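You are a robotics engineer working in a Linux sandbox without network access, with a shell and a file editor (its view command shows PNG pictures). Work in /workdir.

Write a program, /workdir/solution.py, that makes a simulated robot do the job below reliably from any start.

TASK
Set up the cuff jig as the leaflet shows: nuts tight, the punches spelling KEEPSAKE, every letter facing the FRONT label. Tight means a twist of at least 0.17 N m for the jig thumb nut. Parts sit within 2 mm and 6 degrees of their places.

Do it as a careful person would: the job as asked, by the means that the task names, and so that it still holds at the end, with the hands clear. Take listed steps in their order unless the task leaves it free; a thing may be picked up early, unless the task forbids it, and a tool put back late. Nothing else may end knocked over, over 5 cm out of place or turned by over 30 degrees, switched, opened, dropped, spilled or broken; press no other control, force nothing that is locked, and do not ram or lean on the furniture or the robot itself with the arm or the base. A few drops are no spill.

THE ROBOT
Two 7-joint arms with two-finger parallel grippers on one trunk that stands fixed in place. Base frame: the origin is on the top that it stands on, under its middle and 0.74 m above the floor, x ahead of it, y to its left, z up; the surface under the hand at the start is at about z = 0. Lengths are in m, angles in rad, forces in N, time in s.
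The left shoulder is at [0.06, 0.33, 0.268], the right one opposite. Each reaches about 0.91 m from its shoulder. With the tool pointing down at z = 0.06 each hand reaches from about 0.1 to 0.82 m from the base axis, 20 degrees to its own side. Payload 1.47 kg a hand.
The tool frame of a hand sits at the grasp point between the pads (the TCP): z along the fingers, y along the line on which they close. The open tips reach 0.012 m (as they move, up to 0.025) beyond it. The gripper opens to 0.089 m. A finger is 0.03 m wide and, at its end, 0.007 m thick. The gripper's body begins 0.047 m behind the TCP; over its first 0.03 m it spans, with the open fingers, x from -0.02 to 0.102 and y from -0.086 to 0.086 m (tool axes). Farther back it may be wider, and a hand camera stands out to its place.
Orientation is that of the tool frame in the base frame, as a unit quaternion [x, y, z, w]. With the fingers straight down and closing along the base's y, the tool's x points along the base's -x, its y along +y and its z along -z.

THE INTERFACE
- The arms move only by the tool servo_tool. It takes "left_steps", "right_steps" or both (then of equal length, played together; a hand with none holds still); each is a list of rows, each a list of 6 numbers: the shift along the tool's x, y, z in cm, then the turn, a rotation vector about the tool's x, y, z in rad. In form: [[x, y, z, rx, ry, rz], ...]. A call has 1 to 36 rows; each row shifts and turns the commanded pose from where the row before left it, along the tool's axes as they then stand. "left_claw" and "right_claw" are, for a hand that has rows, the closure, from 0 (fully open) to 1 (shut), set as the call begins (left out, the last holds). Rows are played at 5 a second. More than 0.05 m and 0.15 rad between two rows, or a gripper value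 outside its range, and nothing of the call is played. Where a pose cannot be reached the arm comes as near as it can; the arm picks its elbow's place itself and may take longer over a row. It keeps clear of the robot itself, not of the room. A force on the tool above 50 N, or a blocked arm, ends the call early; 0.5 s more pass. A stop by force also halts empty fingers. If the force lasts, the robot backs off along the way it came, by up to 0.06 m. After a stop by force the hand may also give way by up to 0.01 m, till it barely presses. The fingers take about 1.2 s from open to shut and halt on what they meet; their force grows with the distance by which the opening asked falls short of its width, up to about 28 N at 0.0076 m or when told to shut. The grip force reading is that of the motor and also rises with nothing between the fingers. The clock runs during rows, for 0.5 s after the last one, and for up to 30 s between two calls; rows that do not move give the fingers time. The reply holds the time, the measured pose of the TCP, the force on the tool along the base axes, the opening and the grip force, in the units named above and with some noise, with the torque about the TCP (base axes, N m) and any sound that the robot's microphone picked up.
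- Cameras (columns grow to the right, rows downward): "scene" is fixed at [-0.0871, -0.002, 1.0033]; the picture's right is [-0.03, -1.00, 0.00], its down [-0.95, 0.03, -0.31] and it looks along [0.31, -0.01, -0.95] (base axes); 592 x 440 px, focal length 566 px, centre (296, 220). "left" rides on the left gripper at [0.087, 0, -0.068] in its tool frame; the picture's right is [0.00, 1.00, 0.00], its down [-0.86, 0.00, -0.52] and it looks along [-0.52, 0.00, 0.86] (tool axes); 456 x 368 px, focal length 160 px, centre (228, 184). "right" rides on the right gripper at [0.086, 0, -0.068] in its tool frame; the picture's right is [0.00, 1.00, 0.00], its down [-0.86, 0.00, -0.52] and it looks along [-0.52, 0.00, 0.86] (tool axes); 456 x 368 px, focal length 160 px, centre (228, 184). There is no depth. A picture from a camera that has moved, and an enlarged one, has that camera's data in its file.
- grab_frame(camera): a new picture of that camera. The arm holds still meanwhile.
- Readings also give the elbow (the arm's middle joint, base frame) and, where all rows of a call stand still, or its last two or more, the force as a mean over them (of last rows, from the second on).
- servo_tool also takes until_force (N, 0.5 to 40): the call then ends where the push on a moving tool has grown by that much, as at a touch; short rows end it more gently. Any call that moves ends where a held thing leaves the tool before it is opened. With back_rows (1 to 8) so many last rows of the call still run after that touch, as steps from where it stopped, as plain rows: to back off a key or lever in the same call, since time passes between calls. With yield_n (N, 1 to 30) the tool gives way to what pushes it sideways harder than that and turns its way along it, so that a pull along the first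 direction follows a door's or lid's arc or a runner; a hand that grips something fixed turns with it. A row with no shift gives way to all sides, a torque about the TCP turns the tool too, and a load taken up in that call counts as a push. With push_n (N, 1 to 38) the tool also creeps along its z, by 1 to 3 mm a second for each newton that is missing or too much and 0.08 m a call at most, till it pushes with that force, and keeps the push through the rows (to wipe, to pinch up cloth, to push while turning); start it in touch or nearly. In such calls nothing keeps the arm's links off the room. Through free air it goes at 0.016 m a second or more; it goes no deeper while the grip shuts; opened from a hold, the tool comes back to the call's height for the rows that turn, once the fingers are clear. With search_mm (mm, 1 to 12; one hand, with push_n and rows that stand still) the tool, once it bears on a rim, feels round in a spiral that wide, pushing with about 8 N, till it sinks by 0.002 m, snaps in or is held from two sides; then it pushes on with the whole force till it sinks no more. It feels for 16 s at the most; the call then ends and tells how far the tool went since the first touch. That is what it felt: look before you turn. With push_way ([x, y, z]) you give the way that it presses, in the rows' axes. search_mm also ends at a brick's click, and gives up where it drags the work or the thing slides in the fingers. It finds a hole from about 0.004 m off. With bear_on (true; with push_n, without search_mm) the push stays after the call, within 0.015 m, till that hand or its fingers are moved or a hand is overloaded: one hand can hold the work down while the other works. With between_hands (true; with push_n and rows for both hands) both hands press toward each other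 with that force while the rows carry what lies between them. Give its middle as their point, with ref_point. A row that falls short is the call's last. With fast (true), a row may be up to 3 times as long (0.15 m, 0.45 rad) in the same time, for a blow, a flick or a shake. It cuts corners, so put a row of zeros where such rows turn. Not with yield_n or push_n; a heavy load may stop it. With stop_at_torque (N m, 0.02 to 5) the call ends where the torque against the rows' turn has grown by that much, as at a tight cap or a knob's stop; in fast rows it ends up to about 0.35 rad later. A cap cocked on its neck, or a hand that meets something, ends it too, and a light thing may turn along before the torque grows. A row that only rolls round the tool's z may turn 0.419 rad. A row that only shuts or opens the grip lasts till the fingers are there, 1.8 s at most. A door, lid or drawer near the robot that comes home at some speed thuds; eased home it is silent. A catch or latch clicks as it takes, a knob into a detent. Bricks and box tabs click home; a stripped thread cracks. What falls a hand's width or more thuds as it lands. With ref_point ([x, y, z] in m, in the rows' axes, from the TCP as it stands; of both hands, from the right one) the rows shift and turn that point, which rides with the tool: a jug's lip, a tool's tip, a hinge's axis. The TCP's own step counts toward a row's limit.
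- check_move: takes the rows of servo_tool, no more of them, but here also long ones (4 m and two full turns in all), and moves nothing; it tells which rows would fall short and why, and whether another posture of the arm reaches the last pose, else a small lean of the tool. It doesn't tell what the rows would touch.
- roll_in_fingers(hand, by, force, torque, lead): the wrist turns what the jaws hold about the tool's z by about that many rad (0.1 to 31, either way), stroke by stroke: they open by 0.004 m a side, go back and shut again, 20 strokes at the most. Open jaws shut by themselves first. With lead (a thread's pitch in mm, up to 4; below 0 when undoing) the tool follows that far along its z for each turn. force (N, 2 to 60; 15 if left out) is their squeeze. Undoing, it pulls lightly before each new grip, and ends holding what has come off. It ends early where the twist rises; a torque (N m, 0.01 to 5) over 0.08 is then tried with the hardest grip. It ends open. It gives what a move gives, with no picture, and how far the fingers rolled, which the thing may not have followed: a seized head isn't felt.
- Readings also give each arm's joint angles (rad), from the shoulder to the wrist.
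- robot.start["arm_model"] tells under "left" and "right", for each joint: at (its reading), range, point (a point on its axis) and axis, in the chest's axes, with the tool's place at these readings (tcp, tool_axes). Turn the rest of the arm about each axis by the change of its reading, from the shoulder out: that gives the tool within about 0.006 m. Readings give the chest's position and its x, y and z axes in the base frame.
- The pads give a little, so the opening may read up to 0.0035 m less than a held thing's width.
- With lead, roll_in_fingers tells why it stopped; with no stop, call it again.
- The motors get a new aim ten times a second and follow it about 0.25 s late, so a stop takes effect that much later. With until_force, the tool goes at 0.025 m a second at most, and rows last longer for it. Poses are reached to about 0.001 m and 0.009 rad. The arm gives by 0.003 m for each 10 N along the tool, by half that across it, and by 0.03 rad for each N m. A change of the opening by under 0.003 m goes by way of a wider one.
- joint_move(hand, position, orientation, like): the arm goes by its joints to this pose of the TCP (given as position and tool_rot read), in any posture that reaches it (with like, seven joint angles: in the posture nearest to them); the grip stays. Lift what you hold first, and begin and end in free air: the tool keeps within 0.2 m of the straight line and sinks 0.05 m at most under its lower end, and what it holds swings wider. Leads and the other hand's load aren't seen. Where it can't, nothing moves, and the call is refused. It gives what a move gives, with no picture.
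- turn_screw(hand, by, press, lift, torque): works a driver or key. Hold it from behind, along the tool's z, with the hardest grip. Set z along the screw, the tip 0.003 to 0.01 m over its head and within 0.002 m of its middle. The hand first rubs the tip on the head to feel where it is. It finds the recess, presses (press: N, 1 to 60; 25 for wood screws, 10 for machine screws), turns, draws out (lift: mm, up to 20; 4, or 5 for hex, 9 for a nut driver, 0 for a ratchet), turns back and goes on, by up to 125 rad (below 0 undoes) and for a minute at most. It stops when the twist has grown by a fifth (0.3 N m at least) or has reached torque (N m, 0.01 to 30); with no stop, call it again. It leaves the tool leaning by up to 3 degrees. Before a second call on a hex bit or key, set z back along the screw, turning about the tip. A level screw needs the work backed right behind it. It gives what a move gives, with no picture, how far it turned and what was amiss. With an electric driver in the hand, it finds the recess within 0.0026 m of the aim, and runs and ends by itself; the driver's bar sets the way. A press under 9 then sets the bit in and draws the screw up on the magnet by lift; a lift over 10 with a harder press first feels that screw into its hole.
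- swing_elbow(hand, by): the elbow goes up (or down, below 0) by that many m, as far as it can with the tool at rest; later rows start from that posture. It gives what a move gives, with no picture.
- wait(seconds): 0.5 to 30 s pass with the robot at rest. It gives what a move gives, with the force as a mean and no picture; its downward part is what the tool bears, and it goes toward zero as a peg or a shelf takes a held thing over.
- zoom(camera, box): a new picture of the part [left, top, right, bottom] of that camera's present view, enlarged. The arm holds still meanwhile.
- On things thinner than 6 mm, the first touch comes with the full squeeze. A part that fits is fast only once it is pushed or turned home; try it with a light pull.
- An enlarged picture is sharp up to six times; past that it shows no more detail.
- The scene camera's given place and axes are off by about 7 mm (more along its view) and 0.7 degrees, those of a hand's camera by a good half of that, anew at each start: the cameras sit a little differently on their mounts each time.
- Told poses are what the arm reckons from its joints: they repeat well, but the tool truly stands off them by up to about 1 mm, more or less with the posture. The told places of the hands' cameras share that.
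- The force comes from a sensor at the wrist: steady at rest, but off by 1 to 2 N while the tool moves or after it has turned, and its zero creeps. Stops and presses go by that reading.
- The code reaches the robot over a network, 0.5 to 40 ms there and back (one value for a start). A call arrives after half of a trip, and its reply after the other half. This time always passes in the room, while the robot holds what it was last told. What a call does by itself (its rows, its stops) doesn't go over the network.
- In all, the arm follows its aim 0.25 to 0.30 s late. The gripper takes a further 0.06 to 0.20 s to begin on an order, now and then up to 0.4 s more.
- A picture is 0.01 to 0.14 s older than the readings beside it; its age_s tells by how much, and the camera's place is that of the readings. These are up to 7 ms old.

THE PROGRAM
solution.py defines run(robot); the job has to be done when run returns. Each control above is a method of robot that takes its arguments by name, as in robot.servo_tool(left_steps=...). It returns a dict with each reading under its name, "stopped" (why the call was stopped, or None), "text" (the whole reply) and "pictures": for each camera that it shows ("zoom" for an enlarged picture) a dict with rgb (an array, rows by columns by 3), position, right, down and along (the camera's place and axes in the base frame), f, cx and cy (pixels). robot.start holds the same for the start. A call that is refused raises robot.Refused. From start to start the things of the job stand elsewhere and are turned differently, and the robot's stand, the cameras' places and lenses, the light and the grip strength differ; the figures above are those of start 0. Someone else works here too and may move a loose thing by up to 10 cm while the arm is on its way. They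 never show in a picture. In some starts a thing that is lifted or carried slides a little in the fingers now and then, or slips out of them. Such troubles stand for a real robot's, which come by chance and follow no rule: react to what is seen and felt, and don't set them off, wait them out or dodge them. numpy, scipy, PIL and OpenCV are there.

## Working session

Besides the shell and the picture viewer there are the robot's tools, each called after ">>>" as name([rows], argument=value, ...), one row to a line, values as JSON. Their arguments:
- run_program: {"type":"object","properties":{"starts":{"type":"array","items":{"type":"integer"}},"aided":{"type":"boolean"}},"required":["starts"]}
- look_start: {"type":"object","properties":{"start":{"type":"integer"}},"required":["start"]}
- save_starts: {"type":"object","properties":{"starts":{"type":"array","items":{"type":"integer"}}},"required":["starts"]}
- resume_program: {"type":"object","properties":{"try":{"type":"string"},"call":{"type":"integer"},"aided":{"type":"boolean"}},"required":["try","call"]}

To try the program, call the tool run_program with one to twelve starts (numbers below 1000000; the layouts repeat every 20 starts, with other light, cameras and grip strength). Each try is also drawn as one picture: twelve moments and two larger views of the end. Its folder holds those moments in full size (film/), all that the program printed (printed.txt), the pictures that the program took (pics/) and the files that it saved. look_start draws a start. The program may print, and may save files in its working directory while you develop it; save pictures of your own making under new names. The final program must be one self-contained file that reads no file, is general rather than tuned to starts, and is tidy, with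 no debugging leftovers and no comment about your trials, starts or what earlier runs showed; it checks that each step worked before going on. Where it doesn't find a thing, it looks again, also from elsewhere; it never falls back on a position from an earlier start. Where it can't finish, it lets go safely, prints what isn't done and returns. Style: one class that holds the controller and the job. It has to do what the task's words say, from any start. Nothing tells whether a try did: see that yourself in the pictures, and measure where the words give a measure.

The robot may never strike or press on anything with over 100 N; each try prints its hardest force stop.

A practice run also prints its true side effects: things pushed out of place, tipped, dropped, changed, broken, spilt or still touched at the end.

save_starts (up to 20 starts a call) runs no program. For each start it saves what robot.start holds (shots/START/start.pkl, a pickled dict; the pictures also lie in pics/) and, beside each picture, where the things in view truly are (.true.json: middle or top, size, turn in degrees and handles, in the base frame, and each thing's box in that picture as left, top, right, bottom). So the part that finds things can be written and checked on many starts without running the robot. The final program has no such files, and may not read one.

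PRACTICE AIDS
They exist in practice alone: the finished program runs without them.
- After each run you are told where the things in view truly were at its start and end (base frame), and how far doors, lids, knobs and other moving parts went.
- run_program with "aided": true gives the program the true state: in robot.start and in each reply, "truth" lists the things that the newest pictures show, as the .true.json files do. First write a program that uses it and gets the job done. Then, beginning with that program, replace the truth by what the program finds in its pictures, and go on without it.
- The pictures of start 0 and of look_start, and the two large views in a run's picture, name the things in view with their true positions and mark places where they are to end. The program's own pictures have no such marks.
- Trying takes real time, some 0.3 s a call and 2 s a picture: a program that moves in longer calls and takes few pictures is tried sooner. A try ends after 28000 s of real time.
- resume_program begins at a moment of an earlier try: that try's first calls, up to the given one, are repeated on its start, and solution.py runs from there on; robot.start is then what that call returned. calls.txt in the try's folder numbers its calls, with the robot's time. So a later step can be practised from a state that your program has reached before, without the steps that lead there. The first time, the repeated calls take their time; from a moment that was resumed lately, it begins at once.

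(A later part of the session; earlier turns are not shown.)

View /workdir/v/m0.png

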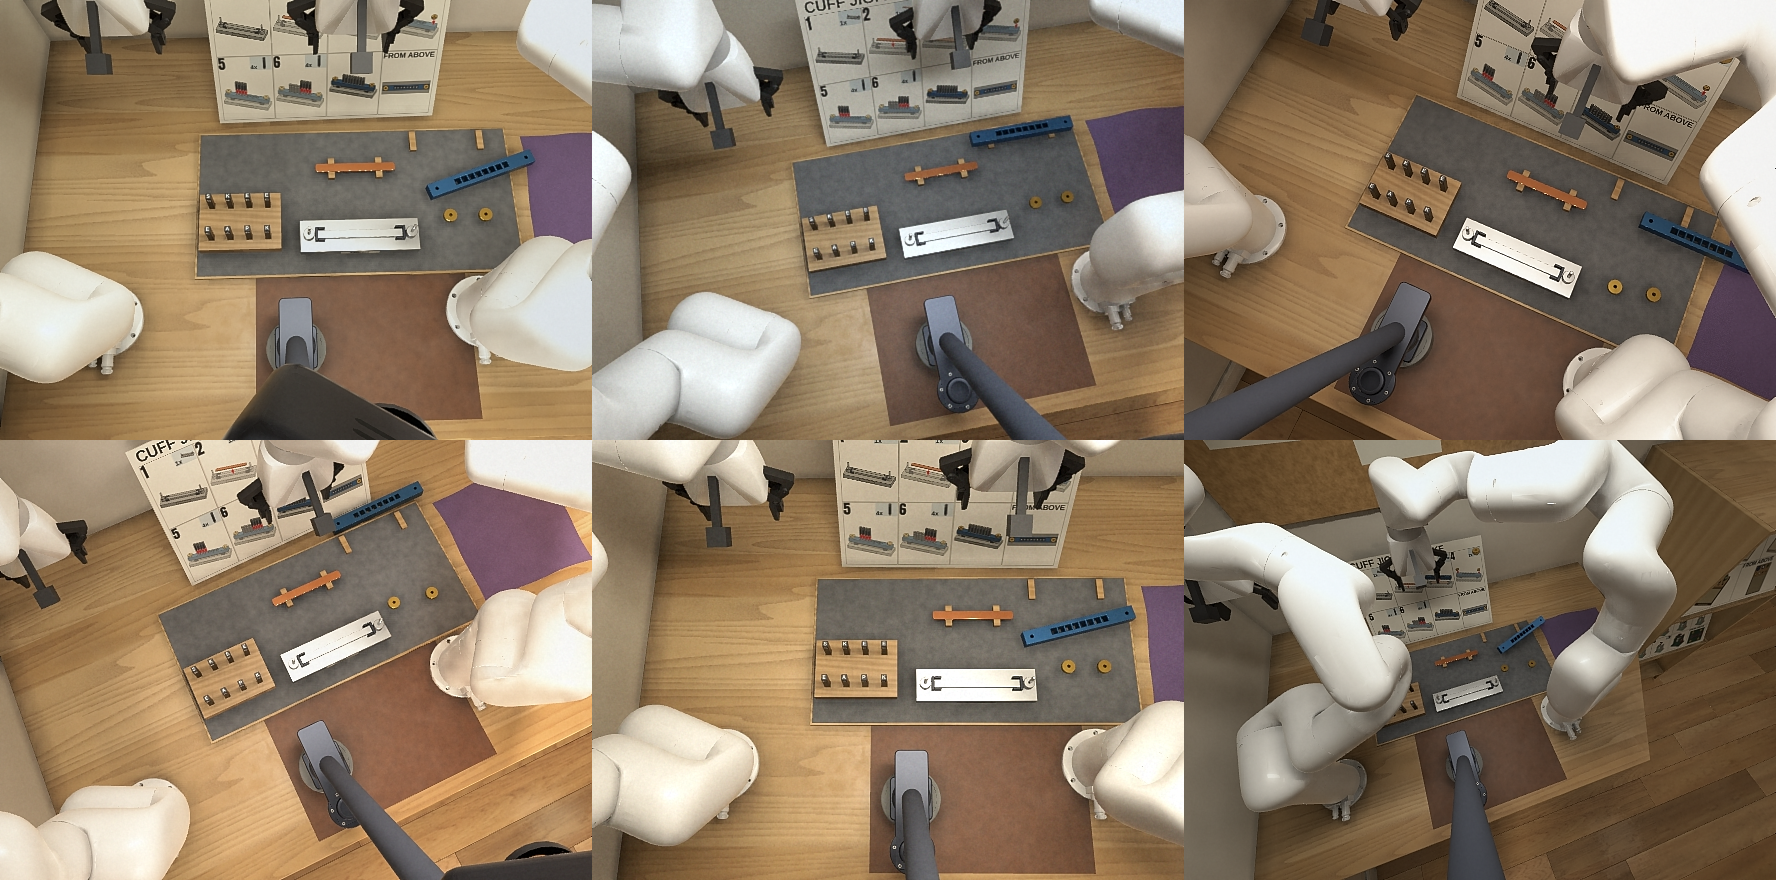

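View /workdir/v/m1.png

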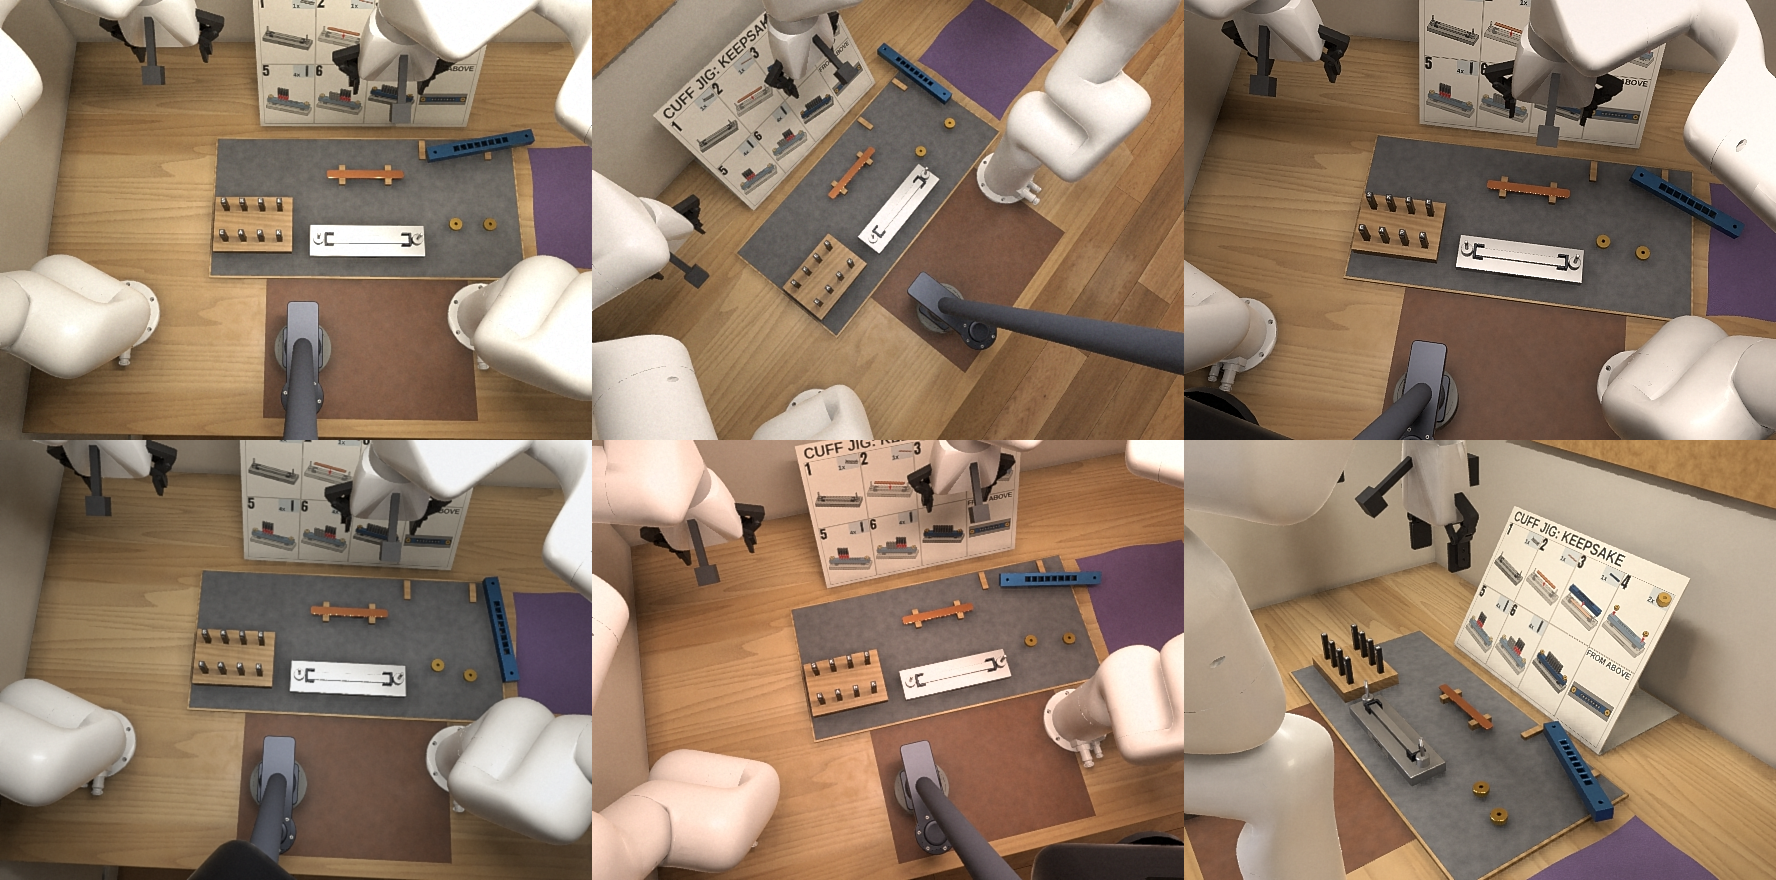

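View /workdir/v/m2.png

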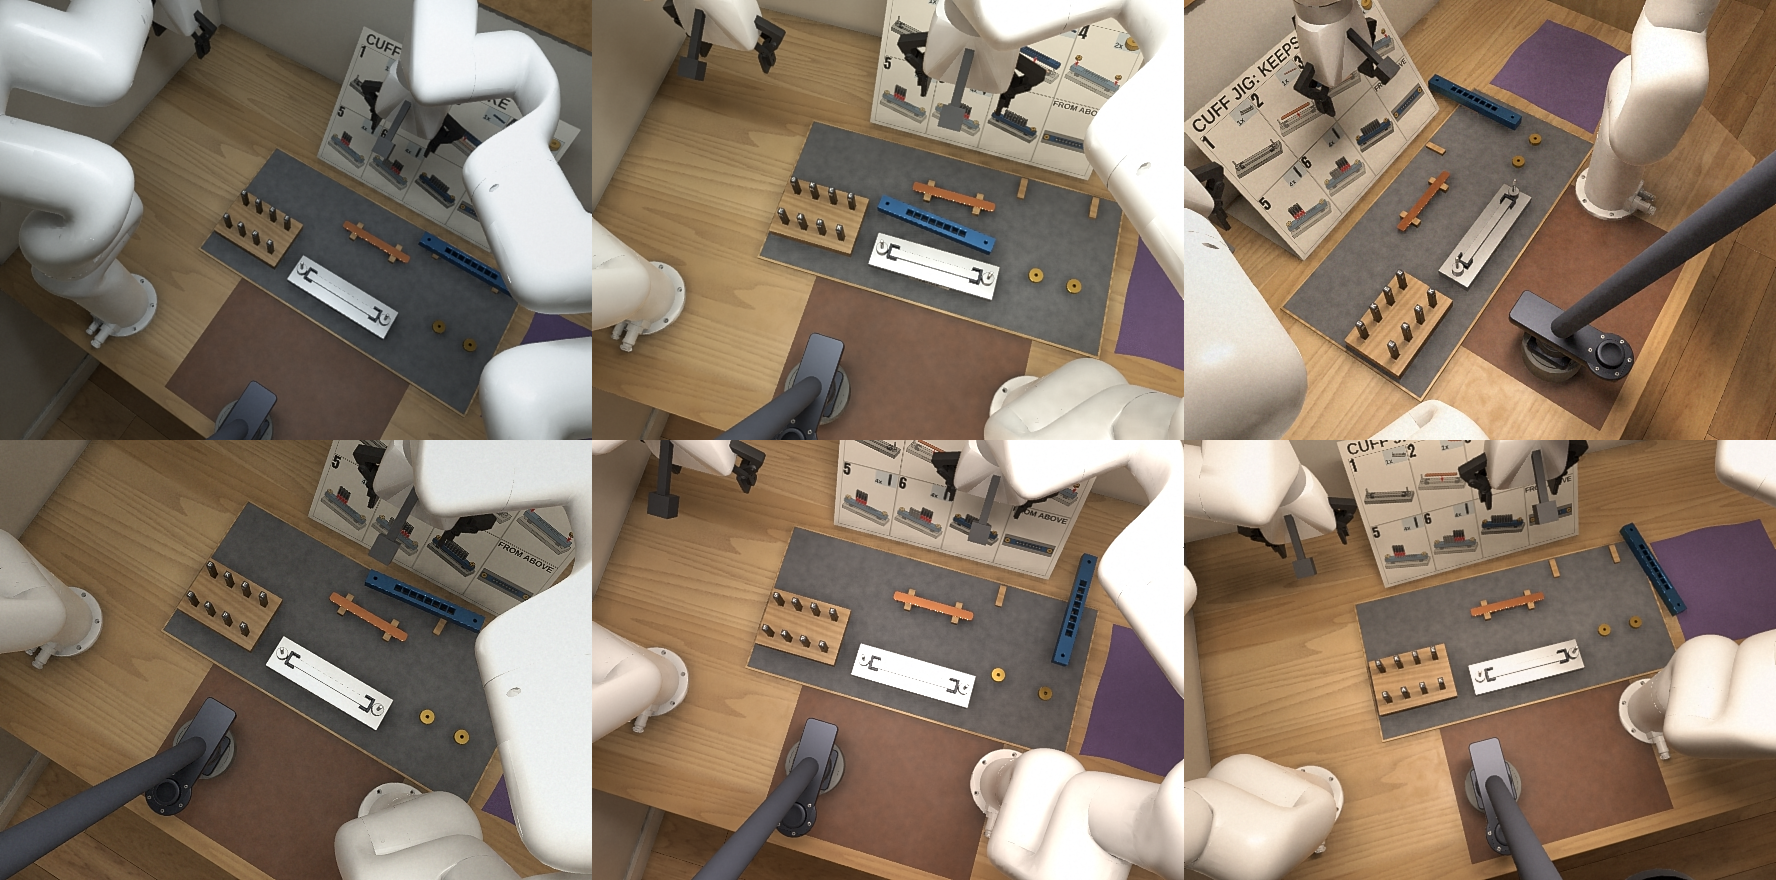

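```bash
cd /workdir && python3 -c "
import json,pickle
for i in range(20):
    d=pickle.load(open(f'shots/{i}/start.pkl','rb'))
    t=json.load(open(f'shots/{i}/pics/000_scene.true.json'))['things']
    print(i,d['left_position'],d['right_position'],d['chest position'],d['pictures']['scene']['position'],d['pictures']['scene']['f'],d['pictures']['left']['f'],d['pictures']['right']['f'])
    for x in t:
        if x['name']!='cuff punch': print('   ',x['name'],x['centre'],x['size'],x['yaw'],x['tilt'])
    print('    P',[(x['centre'],x['yaw']) for x in t if x['name']=='cuff punch'])
"
```

```text
0 [0.4002, 0.2315, 0.3306] [0.3824, -0.0839, 0.3478] [0.0001, 0.0, 0.2681] [-0.0871 -0.002   1.0033] 565.9 159.6 159.6
    copper cuff blank [0.335, -0.12, 0.021] [0.15, 0.016, 0.002] -90.0 0
    blue guide bar [0.315, -0.356, 0.018] [0.212, 0.026, 0.02] -71.0 0
    jig thumb nut [0.235, -0.29, 0.015] [0.024, 0.023, 0.014] -90.0 0
    jig thumb nut [0.235, -0.355, 0.015] [0.024, 0.023, 0.014] -90.0 0
    cuff jig leaflet [0.542, -0.069, 0.133] [0.42, 0.193, 0.265] -89.0 0
    grey work board [0.275, -0.12, 0.015] [0.6, 0.29, 0.03] -90.0 0
    cuff jig [0.2, -0.12, 0.042] [0.216, 0.06, 0.067] -90.0 0
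    P [([0.26, 0.113, 0.047], -90.0), ([0.2, 0.147, 0.047], -90.0), ([0.26, 0.045, 0.047], -90.0), ([0.2, 0.079, 0.047], -90.0), ([0.26, 0.147, 0.047], -90.0), ([0.2, 0.113, 0.047], -90.0), ([0.2, 0.045, 0.047], -90.0), ([0.26, 0.079, 0.047], -90.0)]
1 [0.3795, 0.2647, 0.2931] [0.4571, -0.0736, 0.2677] [-0.0, 0.0001, 0.2681] [-0.0533  0.104   0.9813] 510.0 159.6 159.6
    copper cuff blank [0.335, -0.07, 0.021] [0.15, 0.016, 0.002] -90.0 0
    blue guide bar [0.39, -0.25, 0.026] [0.212, 0.026, 0.02] -90.0 0
    jig thumb nut [0.235, -0.24, 0.015] [0.024, 0.023, 0.014] -90.0 0
    jig thumb nut [0.235, -0.305, 0.015] [0.024, 0.023, 0.014] -90.0 0
    cuff jig leaflet [0.539, -0.059, 0.133] [0.42, 0.193, 0.265] -89.0 0
    grey work board [0.275, -0.07, 0.015] [0.6, 0.29, 0.03] -90.0 0
    cuff jig [0.2, -0.07, 0.042] [0.216, 0.06, 0.067] -90.0 0
    P [([0.26, 0.163, 0.047], -90.0), ([0.2, 0.197, 0.047], -90.0), ([0.26, 0.095, 0.047], -90.0), ([0.2, 0.129, 0.047], -90.0), ([0.26, 0.197, 0.047], -90.0), ([0.2, 0.163, 0.047], -90.0), ([0.2, 0.095, 0.047], -90.0), ([0.26, 0.129, 0.047], -90.0)]
2 [0.3481, 0.1815, 0.3414] [0.3683, -0.1317, 0.3183] [-0.0001, 0.0001, 0.268] [-0.0392 -0.1533  1.0194] 604.4 159.6 159.6
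    copper cuff blank [0.335, -0.12, 0.021] [0.15, 0.016, 0.002] -90.0 0
    blue guide bar [0.352, -0.399, 0.018] [0.212, 0.026, 0.02] -90.0 0
    jig thumb nut [0.221, -0.291, 0.015] [0.024, 0.023, 0.014] -64.0 0
    jig thumb nut [0.235, -0.355, 0.015] [0.024, 0.023, 0.014] -90.0 0
    cuff jig leaflet [0.536, -0.105, 0.133] [0.42, 0.193, 0.265] -91.0 0
    grey work board [0.275, -0.12, 0.015] [0.6, 0.29, 0.03] -90.0 0
    cuff jig [0.2, -0.12, 0.042] [0.216, 0.06, 0.067] -90.0 0
    P [([0.26, 0.113, 0.047], -90.0), ([0.2, 0.147, 0.047], -90.0), ([0.26, 0.045, 0.047], -90.0), ([0.2, 0.079, 0.047], -90.0), ([0.26, 0.147, 0.047], -90.0), ([0.2, 0.113, 0.047], -90.0), ([0.2, 0.045, 0.047], -90.0), ([0.26, 0.079, 0.047], -90.0)]
3 [0.4635, 0.2718, 0.2558] [0.3743, -0.1144, 0.3079] [-0.0001, 0.0, 0.2681] [-0.0192  0.0649  1.0555] 542.2 159.6 159.6
    copper cuff blank [0.335, -0.12, 0.021] [0.15, 0.016, 0.002] -90.0 0
    blue guide bar [0.438, -0.333, 0.01] [0.212, 0.026, 0.02] -89.0 180
    jig thumb nut [0.232, -0.266, 0.015] [0.024, 0.023, 0.014] -105.0 0
    jig thumb nut [0.218, -0.345, 0.015] [0.024, 0.023, 0.014] 103.0 0
    cuff jig leaflet [0.546, -0.119, 0.133] [0.42, 0.193, 0.265] -89.0 0
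    grey work board [0.275, -0.12, 0.015] [0.6, 0.29, 0.03] -90.0 0
    cuff jig [0.2, -0.12, 0.042] [0.216, 0.06, 0.067] -90.0 0
    P [([0.26, 0.113, 0.047], -90.0), ([0.2, 0.147, 0.047], -90.0), ([0.26, 0.045, 0.047], -90.0), ([0.2, 0.079, 0.047], -90.0), ([0.26, 0.147, 0.047], -90.0), ([0.2, 0.113, 0.047], -90.0), ([0.2, 0.045, 0.047], -90.0), ([0.26, 0.079, 0.047], -90.0)]
4 [0.3938, 0.2432, 0.3] [0.3747, -0.1139, 0.3574] [0.0001, 0.0, 0.2679] [-0.0348  0.0295  0.9969] 551.9 159.6 159.6
    copper cuff blank [0.335, -0.12, 0.021] [0.15, 0.016, 0.002] -90.0 0
    blue guide bar [0.313, -0.315, 0.018] [0.212, 0.026, 0.02] -76.0 0
    jig thumb nut [0.235, -0.29, 0.015] [0.024, 0.023, 0.014] -90.0 0
    jig thumb nut [0.235, -0.355, 0.015] [0.024, 0.023, 0.014] -90.0 0
    cuff jig leaflet [0.537, -0.082, 0.133] [0.42, 0.193, 0.265] -91.0 0
    grey work board [0.275, -0.12, 0.015] [0.6, 0.29, 0.03] -90.0 0
    cuff jig [0.2, -0.12, 0.042] [0.216, 0.06, 0.067] -90.0 0
    P [([0.26, 0.113, 0.047], -90.0), ([0.2, 0.147, 0.047], -90.0), ([0.26, 0.045, 0.047], -90.0), ([0.2, 0.079, 0.047], -90.0), ([0.26, 0.147, 0.047], -90.0), ([0.2, 0.113, 0.047], -90.0), ([0.2, 0.045, 0.047], -90.0), ([0.26, 0.079, 0.047], -90.0)]
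5 [0.4078, 0.3451, 0.3543] [0.4623, -0.0196, 0.2671] [0.0001, -0.0001, 0.268] [-0.0948 -0.0218  0.7826] 256.4 159.6 159.6
    copper cuff blank [0.335, -0.07, 0.021] [0.15, 0.016, 0.002] -90.0 0
    blue guide bar [0.355, -0.317, 0.022] [0.212, 0.026, 0.02] -68.0 20
    jig thumb nut [0.248, -0.212, 0.015] [0.024, 0.023, 0.014] 152.0 0
    jig thumb nut [0.235, -0.305, 0.015] [0.024, 0.023, 0.014] -90.0 0
    cuff jig leaflet [0.548, -0.032, 0.133] [0.42, 0.193, 0.265] -91.0 0
    grey work board [0.275, -0.07, 0.015] [0.6, 0.29, 0.03] -90.0 0
    cuff jig [0.2, -0.07, 0.042] [0.216, 0.06, 0.067] -90.0 0
    P [([0.26, 0.163, 0.047], -90.0), ([0.2, 0.197, 0.047], -90.0), ([0.26, 0.095, 0.047], -90.0), ([0.2, 0.129, 0.047], -90.0), ([0.26, 0.197, 0.047], -90.0), ([0.2, 0.163, 0.047], -90.0), ([0.2, 0.095, 0.047], -90.0), ([0.26, 0.129, 0.047], -90.0)]
6 [0.4189, 0.196, 0.3169] [0.3709, -0.125, 0.3062] [-0.0001, 0.0001, 0.2681] [-0.0475 -0.0121  1.02  ] 548.3 159.6 159.6
    copper cuff blank [0.335, -0.12, 0.021] [0.15, 0.016, 0.002] -90.0 0
    blue guide bar [0.394, -0.346, 0.026] [0.212, 0.026, 0.02] 101.0 0
    jig thumb nut [0.235, -0.29, 0.015] [0.024, 0.023, 0.014] -90.0 0
    jig thumb nut [0.235, -0.355, 0.015] [0.024, 0.023, 0.014] -90.0 0
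    cuff jig leaflet [0.542, -0.12, 0.133] [0.42, 0.193, 0.265] -90.0 0
    grey work board [0.275, -0.12, 0.015] [0.6, 0.29, 0.03] -90.0 0
    cuff jig [0.2, -0.12, 0.042] [0.216, 0.06, 0.067] -90.0 0
    P [([0.26, 0.113, 0.047], -90.0), ([0.2, 0.147, 0.047], -90.0), ([0.26, 0.045, 0.047], -90.0), ([0.2, 0.079, 0.047], -90.0), ([0.26, 0.147, 0.047], -90.0), ([0.2, 0.113, 0.047], -90.0), ([0.2, 0.045, 0.047], -90.0), ([0.26, 0.079, 0.047], -90.0)]
7 [0.4044, 0.225, 0.2619] [0.437, -0.1522, 0.2847] [-0.0001, -0.0001, 0.2681] [0.0294 0.1312 1.0355] 479.4 159.6 159.6
    copper cuff blank [0.335, -0.12, 0.021] [0.15, 0.016, 0.002] -90.0 0
    blue guide bar [0.38, -0.408, 0.018] [0.212, 0.026, 0.02] -2.0 0
    jig thumb nut [0.245, -0.257, 0.015] [0.024, 0.023, 0.014] -178.0 0
    jig thumb nut [0.235, -0.355, 0.015] [0.024, 0.023, 0.014] -90.0 0
    cuff jig leaflet [0.544, -0.13, 0.133] [0.42, 0.193, 0.265] -92.0 0
    grey work board [0.275, -0.12, 0.015] [0.6, 0.29, 0.03] -90.0 0
    cuff jig [0.2, -0.12, 0.042] [0.216, 0.06, 0.067] -90.0 0
    P [([0.26, 0.113, 0.047], -90.0), ([0.2, 0.147, 0.047], -90.0), ([0.26, 0.045, 0.047], -90.0), ([0.2, 0.079, 0.047], -90.0), ([0.26, 0.147, 0.047], -90.0), ([0.2, 0.113, 0.047], -90.0), ([0.2, 0.045, 0.047], -90.0), ([0.26, 0.079, 0.047], -90.0)]
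8 [0.4028, 0.2281, 0.2973] [0.3695, -0.1299, 0.3097] [-0.0001, 0.0001, 0.268] [-0.0925 -0.1095  1.0084] 604.4 159.6 159.6
    copper cuff blank [0.385, -0.12, 0.021] [0.15, 0.016, 0.002] -90.0 0
    blue guide bar [0.396, -0.401, 0.022] [0.212, 0.026, 0.02] -113.0 7
    jig thumb nut [0.302, -0.26, 0.015] [0.024, 0.023, 0.014] 143.0 0
    jig thumb nut [0.29, -0.329, 0.015] [0.024, 0.023, 0.014] 168.0 0
    grey work board [0.325, -0.12, 0.015] [0.6, 0.29, 0.03] -90.0 0
    cuff jig [0.25, -0.12, 0.042] [0.216, 0.06, 0.067] -90.0 0
    cuff jig leaflet [0.6, -0.108, 0.133] [0.42, 0.193, 0.265] -90.0 0
    P [([0.31, 0.113, 0.047], -90.0), ([0.25, 0.147, 0.047], -90.0), ([0.31, 0.045, 0.047], -90.0), ([0.25, 0.079, 0.047], -90.0), ([0.31, 0.147, 0.047], -90.0), ([0.25, 0.113, 0.047], -90.0), ([0.25, 0.045, 0.047], -90.0), ([0.31, 0.079, 0.047], -90.0)]
9 [0.3992, 0.2344, 0.3312] [0.3669, -0.137, 0.3064] [0.0, 0.0001, 0.2681] [-0.0586 -0.0367  1.0332] 553.1 159.6 159.6
    copper cuff blank [0.335, -0.12, 0.021] [0.15, 0.016, 0.002] -90.0 0
    blue guide bar [0.315, -0.414, 0.018] [0.212, 0.026, 0.02] 8.0 0
    jig thumb nut [0.235, -0.29, 0.015] [0.024, 0.023, 0.014] -90.0 0
    jig thumb nut [0.218, -0.351, 0.015] [0.024, 0.023, 0.014] 128.0 0
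    cuff jig leaflet [0.54, -0.117, 0.133] [0.42, 0.193, 0.265] -91.0 0
    grey work board [0.275, -0.12, 0.015] [0.6, 0.29, 0.03] -90.0 0
    cuff jig [0.2, -0.12, 0.042] [0.216, 0.06, 0.067] -90.0 0
    P [([0.26, 0.113, 0.047], -90.0), ([0.2, 0.147, 0.047], -90.0), ([0.26, 0.045, 0.047], -90.0), ([0.2, 0.079, 0.047], -90.0), ([0.26, 0.147, 0.047], -90.0), ([0.2, 0.113, 0.047], -90.0), ([0.2, 0.045, 0.047], -90.0), ([0.26, 0.079, 0.047], -90.0)]
10 [0.3963, 0.2389, 0.3168] [0.4369, -0.1523, 0.2699] [0.0, 0.0001, 0.2681] [-0.061   0.0857  1.0067] 520.1 159.6 159.6
    copper cuff blank [0.335, -0.12, 0.021] [0.15, 0.016, 0.002] -90.0 0
    blue guide bar [0.359, -0.37, 0.023] [0.212, 0.026, 0.02] 79.0 28
    jig thumb nut [0.235, -0.29, 0.015] [0.024, 0.023, 0.014] -90.0 0
    jig thumb nut [0.223, -0.368, 0.015] [0.024, 0.023, 0.014] -51.0 0
    cuff jig leaflet [0.548, -0.116, 0.133] [0.42, 0.193, 0.265] -90.0 0
    grey work board [0.275, -0.12, 0.015] [0.6, 0.29, 0.03] -90.0 0
    cuff jig [0.2, -0.12, 0.042] [0.216, 0.06, 0.067] -90.0 0
    P [([0.26, 0.113, 0.047], -90.0), ([0.2, 0.147, 0.047], -90.0), ([0.26, 0.045, 0.047], -90.0), ([0.2, 0.079, 0.047], -90.0), ([0.26, 0.147, 0.047], -90.0), ([0.2, 0.113, 0.047], -90.0), ([0.2, 0.045, 0.047], -90.0), ([0.26, 0.079, 0.047], -90.0)]
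11 [0.3719, 0.275, 0.3553] [0.3768, -0.1079, 0.327] [-0.0, -0.0001, 0.268] [-0.0113 -0.7671  0.62  ] 604.4 159.6 159.6
    copper cuff blank [0.435, -0.07, 0.021] [0.15, 0.016, 0.002] -90.0 0
    blue guide bar [0.481, -0.295, 0.025] [0.212, 0.026, 0.02] -111.0 4
    jig thumb nut [0.345, -0.248, 0.015] [0.024, 0.023, 0.014] -36.0 0
    jig thumb nut [0.335, -0.305, 0.015] [0.024, 0.023, 0.014] -90.0 0
    cuff jig [0.3, -0.07, 0.042] [0.216, 0.06, 0.067] -90.0 0
    grey work board [0.375, -0.07, 0.015] [0.6, 0.29, 0.03] -90.0 0
    cuff jig leaflet [0.642, -0.07, 0.133] [0.42, 0.193, 0.265] -90.0 0
    P [([0.36, 0.163, 0.047], -90.0), ([0.3, 0.197, 0.047], -90.0), ([0.36, 0.095, 0.047], -90.0), ([0.3, 0.129, 0.047], -90.0), ([0.36, 0.197, 0.047], -90.0), ([0.3, 0.163, 0.047], -90.0), ([0.3, 0.095, 0.047], -90.0), ([0.36, 0.129, 0.047], -90.0)]
12 [0.4843, 0.4487, 0.2777] [0.5114, 0.0132, 0.2917] [-0.0001, 0.0, 0.2682] [ 0.0157 -0.0954  1.0315] 533.7 159.6 159.6
    copper cuff blank [0.435, -0.02, 0.021] [0.15, 0.016, 0.002] -90.0 0
    blue guide bar [0.49, -0.2, 0.026] [0.212, 0.026, 0.02] -90.0 0
    jig thumb nut [0.349, -0.205, 0.015] [0.024, 0.023, 0.014] -50.0 0
    jig thumb nut [0.349, -0.269, 0.015] [0.024, 0.023, 0.014] -13.0 0
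    cuff jig leaflet [0.642, -0.02, 0.133] [0.42, 0.193, 0.265] -90.0 0
    grey work board [0.375, -0.02, 0.015] [0.6, 0.29, 0.03] -90.0 0
    cuff jig [0.3, -0.02, 0.042] [0.216, 0.06, 0.067] -90.0 0
    P [([0.36, 0.213, 0.047], -90.0), ([0.3, 0.247, 0.047], -90.0), ([0.36, 0.145, 0.047], -90.0), ([0.3, 0.179, 0.047], -90.0), ([0.36, 0.247, 0.047], -90.0), ([0.3, 0.213, 0.047], -90.0), ([0.3, 0.145, 0.047], -90.0), ([0.36, 0.179, 0.047], -90.0)]
13 [0.3989, 0.2357, 0.2764] [0.3787, -0.0994, 0.3491] [-0.0002, 0.0001, 0.2679] [-0.0421 -0.1232  0.9409] 571.6 159.6 159.6
    copper cuff blank [0.385, -0.12, 0.021] [0.15, 0.016, 0.002] -90.0 0
    blue guide bar [0.325, -0.103, 0.018] [0.212, 0.026, 0.02] 84.0 0
    jig thumb nut [0.285, -0.29, 0.015] [0.024, 0.023, 0.014] -90.0 0
    jig thumb nut [0.285, -0.355, 0.015] [0.024, 0.023, 0.014] -90.0 0
    cuff jig leaflet [0.592, -0.137, 0.133] [0.42, 0.193, 0.265] -90.0 0
    grey work board [0.325, -0.12, 0.015] [0.6, 0.29, 0.03] -90.0 0
    cuff jig [0.25, -0.12, 0.042] [0.216, 0.06, 0.067] -90.0 0
    P [([0.31, 0.113, 0.047], -90.0), ([0.25, 0.147, 0.047], -90.0), ([0.31, 0.045, 0.047], -90.0), ([0.25, 0.079, 0.047], -90.0), ([0.31, 0.147, 0.047], -90.0), ([0.25, 0.113, 0.047], -90.0), ([0.25, 0.045, 0.047], -90.0), ([0.31, 0.079, 0.047], -90.0)]
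14 [0.3996, 0.2343, 0.3088] [0.4504, -0.1064, 0.2564] [-0.0, 0.0, 0.2679] [-0.0759  0.3353  0.9144] 589.7 159.6 159.6
    copper cuff blank [0.335, -0.12, 0.021] [0.15, 0.016, 0.002] -90.0 0
    blue guide bar [0.387, -0.369, 0.026] [0.212, 0.026, 0.02] 179.0 0
    jig thumb nut [0.235, -0.29, 0.015] [0.024, 0.023, 0.014] -90.0 0
    jig thumb nut [0.235, -0.355, 0.015] [0.024, 0.023, 0.014] -90.0 0
    cuff jig leaflet [0.542, -0.12, 0.133] [0.42, 0.193, 0.265] -90.0 0
    grey work board [0.275, -0.12, 0.015] [0.6, 0.29, 0.03] -90.0 0
    cuff jig [0.2, -0.12, 0.042] [0.216, 0.06, 0.067] -90.0 0
    P [([0.26, 0.113, 0.047], -90.0), ([0.2, 0.147, 0.047], -90.0), ([0.26, 0.045, 0.047], -90.0), ([0.2, 0.079, 0.047], -90.0), ([0.26, 0.147, 0.047], -90.0), ([0.2, 0.113, 0.047], -90.0), ([0.2, 0.045, 0.047], -90.0), ([0.26, 0.079, 0.047], -90.0)]
15 [0.4026, 0.2784, 0.3381] [0.3753, -0.1122, 0.3463] [-0.0002, -0.0, 0.268] [ 0.0334 -0.153   1.0183] 593.5 159.6 159.6
    copper cuff blank [0.335, -0.12, 0.021] [0.15, 0.016, 0.002] -90.0 0
    blue guide bar [0.408, -0.188, 0.024] [0.212, 0.026, 0.02] 96.0 3
    jig thumb nut [0.235, -0.29, 0.015] [0.024, 0.023, 0.014] -90.0 0
    jig thumb nut [0.235, -0.355, 0.015] [0.024, 0.023, 0.014] -90.0 0
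    cuff jig leaflet [0.548, -0.139, 0.133] [0.42, 0.193, 0.265] -89.0 0
    grey work board [0.275, -0.12, 0.015] [0.6, 0.29, 0.03] -90.0 0
    cuff jig [0.2, -0.12, 0.042] [0.216, 0.06, 0.067] -90.0 0
    P [([0.26, 0.113, 0.047], -90.0), ([0.2, 0.147, 0.047], -90.0), ([0.26, 0.045, 0.047], -90.0), ([0.2, 0.079, 0.047], -90.0), ([0.26, 0.147, 0.047], -90.0), ([0.2, 0.113, 0.047], -90.0), ([0.2, 0.045, 0.047], -90.0), ([0.26, 0.079, 0.047], -90.0)]
16 [0.334, 0.2034, 0.3525] [0.4377, -0.1509, 0.2735] [-0.0001, 0.0, 0.268] [ 0.0358 -0.1202  1.0468] 575.1 159.6 159.6
    copper cuff blank [0.335, -0.12, 0.021] [0.15, 0.016, 0.002] -90.0 0
    blue guide bar [0.399, -0.369, 0.026] [0.212, 0.026, 0.02] 178.0 0
    jig thumb nut [0.244, -0.266, 0.015] [0.024, 0.023, 0.014] 39.0 0
    jig thumb nut [0.235, -0.355, 0.015] [0.024, 0.023, 0.014] -90.0 0
    cuff jig leaflet [0.541, -0.102, 0.133] [0.42, 0.193, 0.265] -89.0 0
    grey work board [0.275, -0.12, 0.015] [0.6, 0.29, 0.03] -90.0 0
    cuff jig [0.2, -0.12, 0.042] [0.216, 0.06, 0.067] -90.0 0
    P [([0.26, 0.113, 0.047], -90.0), ([0.2, 0.147, 0.047], -90.0), ([0.26, 0.045, 0.047], -90.0), ([0.2, 0.079, 0.047], -90.0), ([0.26, 0.147, 0.047], -90.0), ([0.2, 0.113, 0.047], -90.0), ([0.2, 0.045, 0.047], -90.0), ([0.26, 0.079, 0.047], -90.0)]
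17 [0.4237, 0.1877, 0.2609] [0.3696, -0.1294, 0.3547] [0.0001, -0.0, 0.2677] [-0.0521  0.0393  1.0158] 533.7 159.6 159.6
    copper cuff blank [0.335, -0.12, 0.021] [0.15, 0.016, 0.002] -90.0 0
    blue guide bar [0.337, -0.428, 0.017] [0.212, 0.026, 0.02] 12.0 10
    jig thumb nut [0.235, -0.29, 0.015] [0.024, 0.023, 0.014] -90.0 0
    jig thumb nut [0.235, -0.355, 0.015] [0.024, 0.023, 0.014] -90.0 0
    cuff jig leaflet [0.543, -0.096, 0.133] [0.42, 0.193, 0.265] -88.0 0
    grey work board [0.275, -0.12, 0.015] [0.6, 0.29, 0.03] -90.0 0
    cuff jig [0.2, -0.12, 0.042] [0.216, 0.06, 0.067] -90.0 0
    P [([0.26, 0.113, 0.047], -90.0), ([0.2, 0.147, 0.047], -90.0), ([0.26, 0.045, 0.047], -90.0), ([0.2, 0.079, 0.047], -90.0), ([0.26, 0.147, 0.047], -90.0), ([0.2, 0.113, 0.047], -90.0), ([0.2, 0.045, 0.047], -90.0), ([0.26, 0.079, 0.047], -90.0)]
18 [0.391, 0.2464, 0.3067] [0.4442, -0.1304, 0.2861] [-0.0002, 0.0001, 0.2679] [-0.0389 -0.0797  1.0564] 603.0 159.6 159.6
    copper cuff blank [0.335, -0.12, 0.021] [0.15, 0.016, 0.002] -90.0 0
    blue guide bar [0.4, -0.388, 0.018] [0.212, 0.026, 0.02] 173.0 0
    jig thumb nut [0.247, -0.28, 0.015] [0.024, 0.023, 0.014] -91.0 0
    jig thumb nut [0.235, -0.355, 0.015] [0.024, 0.023, 0.014] -90.0 0
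    cuff jig leaflet [0.542, -0.107, 0.133] [0.42, 0.193, 0.265] -91.0 0
    grey work board [0.275, -0.12, 0.015] [0.6, 0.29, 0.03] -90.0 0
    cuff jig [0.2, -0.12, 0.042] [0.216, 0.06, 0.067] -90.0 0
    P [([0.26, 0.113, 0.047], -90.0), ([0.2, 0.147, 0.047], -90.0), ([0.26, 0.045, 0.047], -90.0), ([0.2, 0.079, 0.047], -90.0), ([0.26, 0.147, 0.047], -90.0), ([0.2, 0.113, 0.047], -90.0), ([0.2, 0.045, 0.047], -90.0), ([0.26, 0.079, 0.047], -90.0)]
19 [0.3866, 0.2552, 0.3513] [0.3766, -0.1079, 0.348] [-0.0001, 0.0, 0.268] [-0.0557  0.0172  1.0168] 575.4 159.6 159.6
    copper cuff blank [0.335, -0.12, 0.021] [0.15, 0.016, 0.002] -90.0 0
    blue guide bar [0.342, -0.304, 0.023] [0.212, 0.026, 0.02] 47.0 3
    jig thumb nut [0.235, -0.29, 0.015] [0.024, 0.023, 0.014] -90.0 0
    jig thumb nut [0.235, -0.355, 0.015] [0.024, 0.023, 0.014] -90.0 0
    cuff jig leaflet [0.543, -0.111, 0.133] [0.42, 0.193, 0.265] -90.0 0
    grey work board [0.275, -0.12, 0.015] [0.6, 0.29, 0.03] -90.0 0
    cuff jig [0.2, -0.12, 0.042] [0.216, 0.06, 0.067] -90.0 0
    P [([0.26, 0.113, 0.047], -90.0), ([0.2, 0.147, 0.047], -90.0), ([0.26, 0.045, 0.047], -90.0), ([0.2, 0.079, 0.047], -90.0), ([0.26, 0.147, 0.047], -90.0), ([0.2, 0.113, 0.047], -90.0), ([0.2, 0.045, 0.047], -90.0), ([0.26, 0.079, 0.047], -90.0)]
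```

```bash
cd /workdir && cat > base.py <<'EOF'
import numpy as np, pickle, time
from scipy.spatial.transform import Rotation as Rot
from PIL import Image
DOWN=Rot.from_quat([0,1,0,0])
def down(yaw=0,pitch=0):
    return Rot.from_euler('z',yaw,degrees=True)*DOWN*Rot.from_euler('y',pitch,degrees=True)
class B:
    def __init__(s,robot):
        s.r=robot; s.last=robot.start; s.n=0
        s.cmd={h:(np.array(s.last[h+'_position']),Rot.from_quat(s.last[h+'_tool_rot'])) for h in('left','right')}
    def pose(s,h): return np.array(s.last[h+'_position']),Rot.from_quat(s.last[h+'_tool_rot'])
    def rows(s,h,p,R,step=0.04,astep=0.12):
        p0,R0=s.cmd[h]; p=np.array(p,float)
        rv=(R0.inv()*R).as_rotvec()
        n=max(1,int(np.ceil(max(np.linalg.norm(p-p0)/step,np.linalg.norm(rv)/astep))))
        out=[];Rc=R0
        for i in range(n):
            out.append([float(v) for v in list(Rc.inv().apply((p-p0)/n)*100)+list(rv/n)]);Rc=Rc*Rot.from_rotvec(rv/n)
        return out
    def move(s,h,p,R=None,claw=None,step=0.04,astep=0.12,pad=0,**kw):
        if R is None:R=s.cmd[h][1]
        rows=s.rows(h,p,R,step,astep)+[[0]*6]*pad
        for i in range(0,len(rows),36):
            a={h+'_steps':rows[i:i+36]}
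            if claw is not None:a[h+'_claw']=claw
            s.last=s.r.servo_tool(**a,**kw)
            if s.last['stopped']:break
        s.cmd[h]=(np.array(p,float),R)
        if s.last['stopped']: s.cmd[h]=s.pose(h)
        s.log(h,'move')
        return s.last
    def log(s,h,tag):
        L=s.last;p,R=s.pose(h)
        print(tag,h,'t',L['t'],'p',p,'err',np.round((p-s.cmd[h][0])*1000,1),np.round((R*s.cmd[h][1].inv()).as_rotvec(),3),'F',L[h+'_force'],'T',L[h+'_torque'],'w',L[h+'_gripper_width'],L[h+'_gripper_force'],'stop',L['stopped'],'pics',list(L.get('pictures',{})))
    def save(s,name,pic):
        pickle.dump(dict(pic,state={k:v for k,v in s.last.items() if k!='pictures'}),open(name+'.pkl','wb')); Image.fromarray(pic['rgb']).save(name+'.png')
    def grab(s,c,name):
        o=s.r.grab_frame(camera=c); s.save(name,o['pictures'][c]); return o['pictures'][c]
    def zoom(s,c,box,name):
        o=s.r.zoom(camera=c,box=[int(b) for b in box]); p=o['pictures']['zoom']; s.save(name,p)
        print(name,box,p['rgb'].shape,p['f'],p['cx'],p['cy'],o.get('t'))
        return p
def proj(pic,P):
    d=np.array(P,float)-pic['position']; z=d@pic['along']
    return np.stack([pic['cx']+pic['f']*(d@pic['right'])/z,pic['cy']+pic['f']*(d@pic['down'])/z],-1)
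EOF
cat base.py > solution.py; cat >> solution.py <<'EOF'
def run(robot):
    b=B(robot)
    b.move('left',[0.3,0.4,0.35])
    o=b.move('right',[0.36,-0.07,0.17],down(0,-35))
    print(o['text']); print(o.keys())
    p=b.grab('right','leaf')
    c=proj(p,[0.52,-0.069,0.133]);print(c)
    b.zoom('right',[c[0]-150,c[1]-120,c[0]+150,c[1]+120],'leafall')
    for i in range(4):
        for j,(x,z) in enumerate([(0.535,0.16),(0.48,0.06)]):
            c=proj(p,[x,-0.069+0.15-0.1*i,z])
            b.zoom('right',[c[0]-52,c[1]-48,c[0]+52,c[1]+48],f'leaf{j}{i}')
    b.move('right',[0.3,-0.45,0.35],down(0,0))
    b.zoom('scene',[195,180,295,255],'rack')
    b.zoom('scene',[295,200,425,270],'jig')
    b.zoom('scene',[200,0,450,130],'sleaf')
EOF
```

```text
(no output)
```

>>> run_program(starts=[0], aided=true)

```text
start 0: the program ran to its end; ended at 9 s after 16 calls; force stops 0; side effects: none; picture: runs/002_start0/film.png
truly, at the start (base frame, m): copper cuff blank middle [0.335, -0.12, 0.021], turned -90.0 degrees; blue guide bar middle [0.315, -0.356, 0.018], turned -71.0 degrees; cuff punch middle [0.26, 0.113, 0.047], turned -90.0 degrees; cuff punch middle [0.2, 0.147, 0.047], turned -90.0 degrees; cuff punch middle [0.26, 0.045, 0.047], turned -90.0 degrees; cuff punch middle [0.2, 0.079, 0.047], turned -90.0 degrees; cuff punch middle [0.26, 0.147, 0.047], turned -90.0 degrees; cuff punch middle [0.2, 0.113, 0.047], turned -90.0 degrees; cuff punch middle [0.2, 0.045, 0.047], turned -90.0 degrees; cuff punch middle [0.26, 0.079, 0.047], turned -90.0 degrees; jig thumb nut middle [0.235, -0.29, 0.015], turned -90.0 degrees; jig thumb nut middle [0.235, -0.355, 0.015], turned -90.0 degrees; cuff jig leaflet middle [0.542, -0.069, 0.133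], turned -89.0 degrees; grey work board middle [0.275, -0.12, 0.015], turned -90.0 degrees; cuff jig middle [0.2, -0.12, 0.042], turned -90.0 degrees
truly, at the end (base frame, m): copper cuff blank middle [0.335, -0.12, 0.021], turned -90.0 degrees; blue guide bar middle [0.315, -0.356, 0.018], turned -71.0 degrees; cuff punch middle [0.26, 0.113, 0.047], turned -90.0 degrees; cuff punch middle [0.2, 0.147, 0.047], turned -90.0 degrees; cuff punch middle [0.26, 0.045, 0.047], turned -90.0 degrees; cuff punch middle [0.2, 0.079, 0.047], turned -90.0 degrees; cuff punch middle [0.26, 0.147, 0.047], turned -90.0 degrees; cuff punch middle [0.2, 0.113, 0.047], turned -90.0 degrees; cuff punch middle [0.2, 0.045, 0.047], turned -90.0 degrees; cuff punch middle [0.26, 0.079, 0.047], turned -90.0 degrees; jig thumb nut middle [0.235, -0.29, 0.015], turned -90.0 degrees; jig thumb nut middle [0.235, -0.355, 0.015], turned -90.0 degrees; purple cloth middle [0.277, -0.574, 0.0], its own corners [[0.149, -0.443, 0.001], [0.144, -0.692, 0.001], [0.397, -0.699, 0.001], [0.401, -0.45, 0.002]], 100% lying open; cuff jig leaflet middle [0.542, -0.069, 0.133], turned -89.0 degrees
1.0, 0.0], [0.0, 0.0, 1.0]]
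hardest press of base, trunk or arm so far: 58 N
stops so far: 1
dict_keys(['stopped', 'text', 't', 'left_position', 'left_tool_rot', 'left_force', 'left_torque', 'left_gripper_width', 'left_gripper_force', 'left_joint angles', 'left_elbow', 'right_position', 'right_tool_rot', 'right_force', 'right_torque', 'right_gripper_width', 'right_gripper_force', 'right_joint angles', 'right_elbow', "right joints allow a turn about the tool's z of", 'chest position', 'chest axes', 'hardest press of base, trunk or arm so far', 'stops so far', 'truth', 'pictures'])
[228.82161947 227.14092001]
leafall [np.float64(78.82161947066282), np.float64(107.14092001066231), np.float64(378.8216194706628), np.float64(347.1409200106623)] (368, 456, 3) 242.5 228.0 118.6 None
leaf00 [np.float64(266.5306817218777), np.float64(197.27936117180025), np.float64(370.5306817218777), np.float64(293.27936117180025)] (368, 456, 3) 611.7 -117.0 -49.8 None
leaf10 [np.float64(269.9443749015403), np.float64(128.9903544153862), np.float64(373.9443749015403), np.float64(224.9903544153862)] (368, 456, 3) 611.7 -128.5 214.7 None
leaf01 [np.float64(206.67550566729955), np.float64(197.1470909914149), np.float64(310.67550566729955), np.float64(293.14709099141487)] (368, 456, 3) 611.7 113.0 -49.8 None
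leaf11 [np.float64(207.8737147090855), np.float64(128.930085400114), np.float64(311.8737147090855), np.float64(224.930085400114)] (368, 456, 3) 611.7 109.2 214.7 None
leaf02 [np.float64(146.9501710779762), np.float64(197.0151077394986), np.float64(250.9501710779762), np.float64(293.0151077394986)] (368, 456, 3) 611.7 343.0 -49.8 None
leaf12 [np.float64(145.94267155256068), np.float64(128.86995194939425), np.float64(249.94267155256068), np.float64(224.86995194939425)] (368, 456, 3) 611.7 346.8 214.7 None
leaf03 [np.float64(87.3542559217264), np.float64(196.8834104834291), np.float64(191.3542559217264), np.float64(292.8834104834291)] (368, 456, 3) 611.7 569.2 -46.0 None
leaf13 [np.float64(84.15077489520141), np.float64(128.80995360634788), np.float64(188.1507748952014), np.float64(224.80995360634788)] (368, 456, 3) 611.7 580.7 214.7 None
move right t 8.5 p [ 0.3003 -0.4491  0.3492] err [ 0.3  0.9 -0.8] [ 0.002 -0.004  0.004] F [-0.1, -0.2, -0.2] T [0.02, -0.02, -0.01] w 0.0888 0.1 stop None pics []
rack [195, 180, 295, 255] (440, 592, 3) 3320.2 595.2 234.7 None
jig [295, 200, 425, 270] (440, 592, 3) 2577.2 4.6 151.7 None
sleaf [200, 0, 450, 130] (440, 592, 3) 1340.1 227.3 521.0 None
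```

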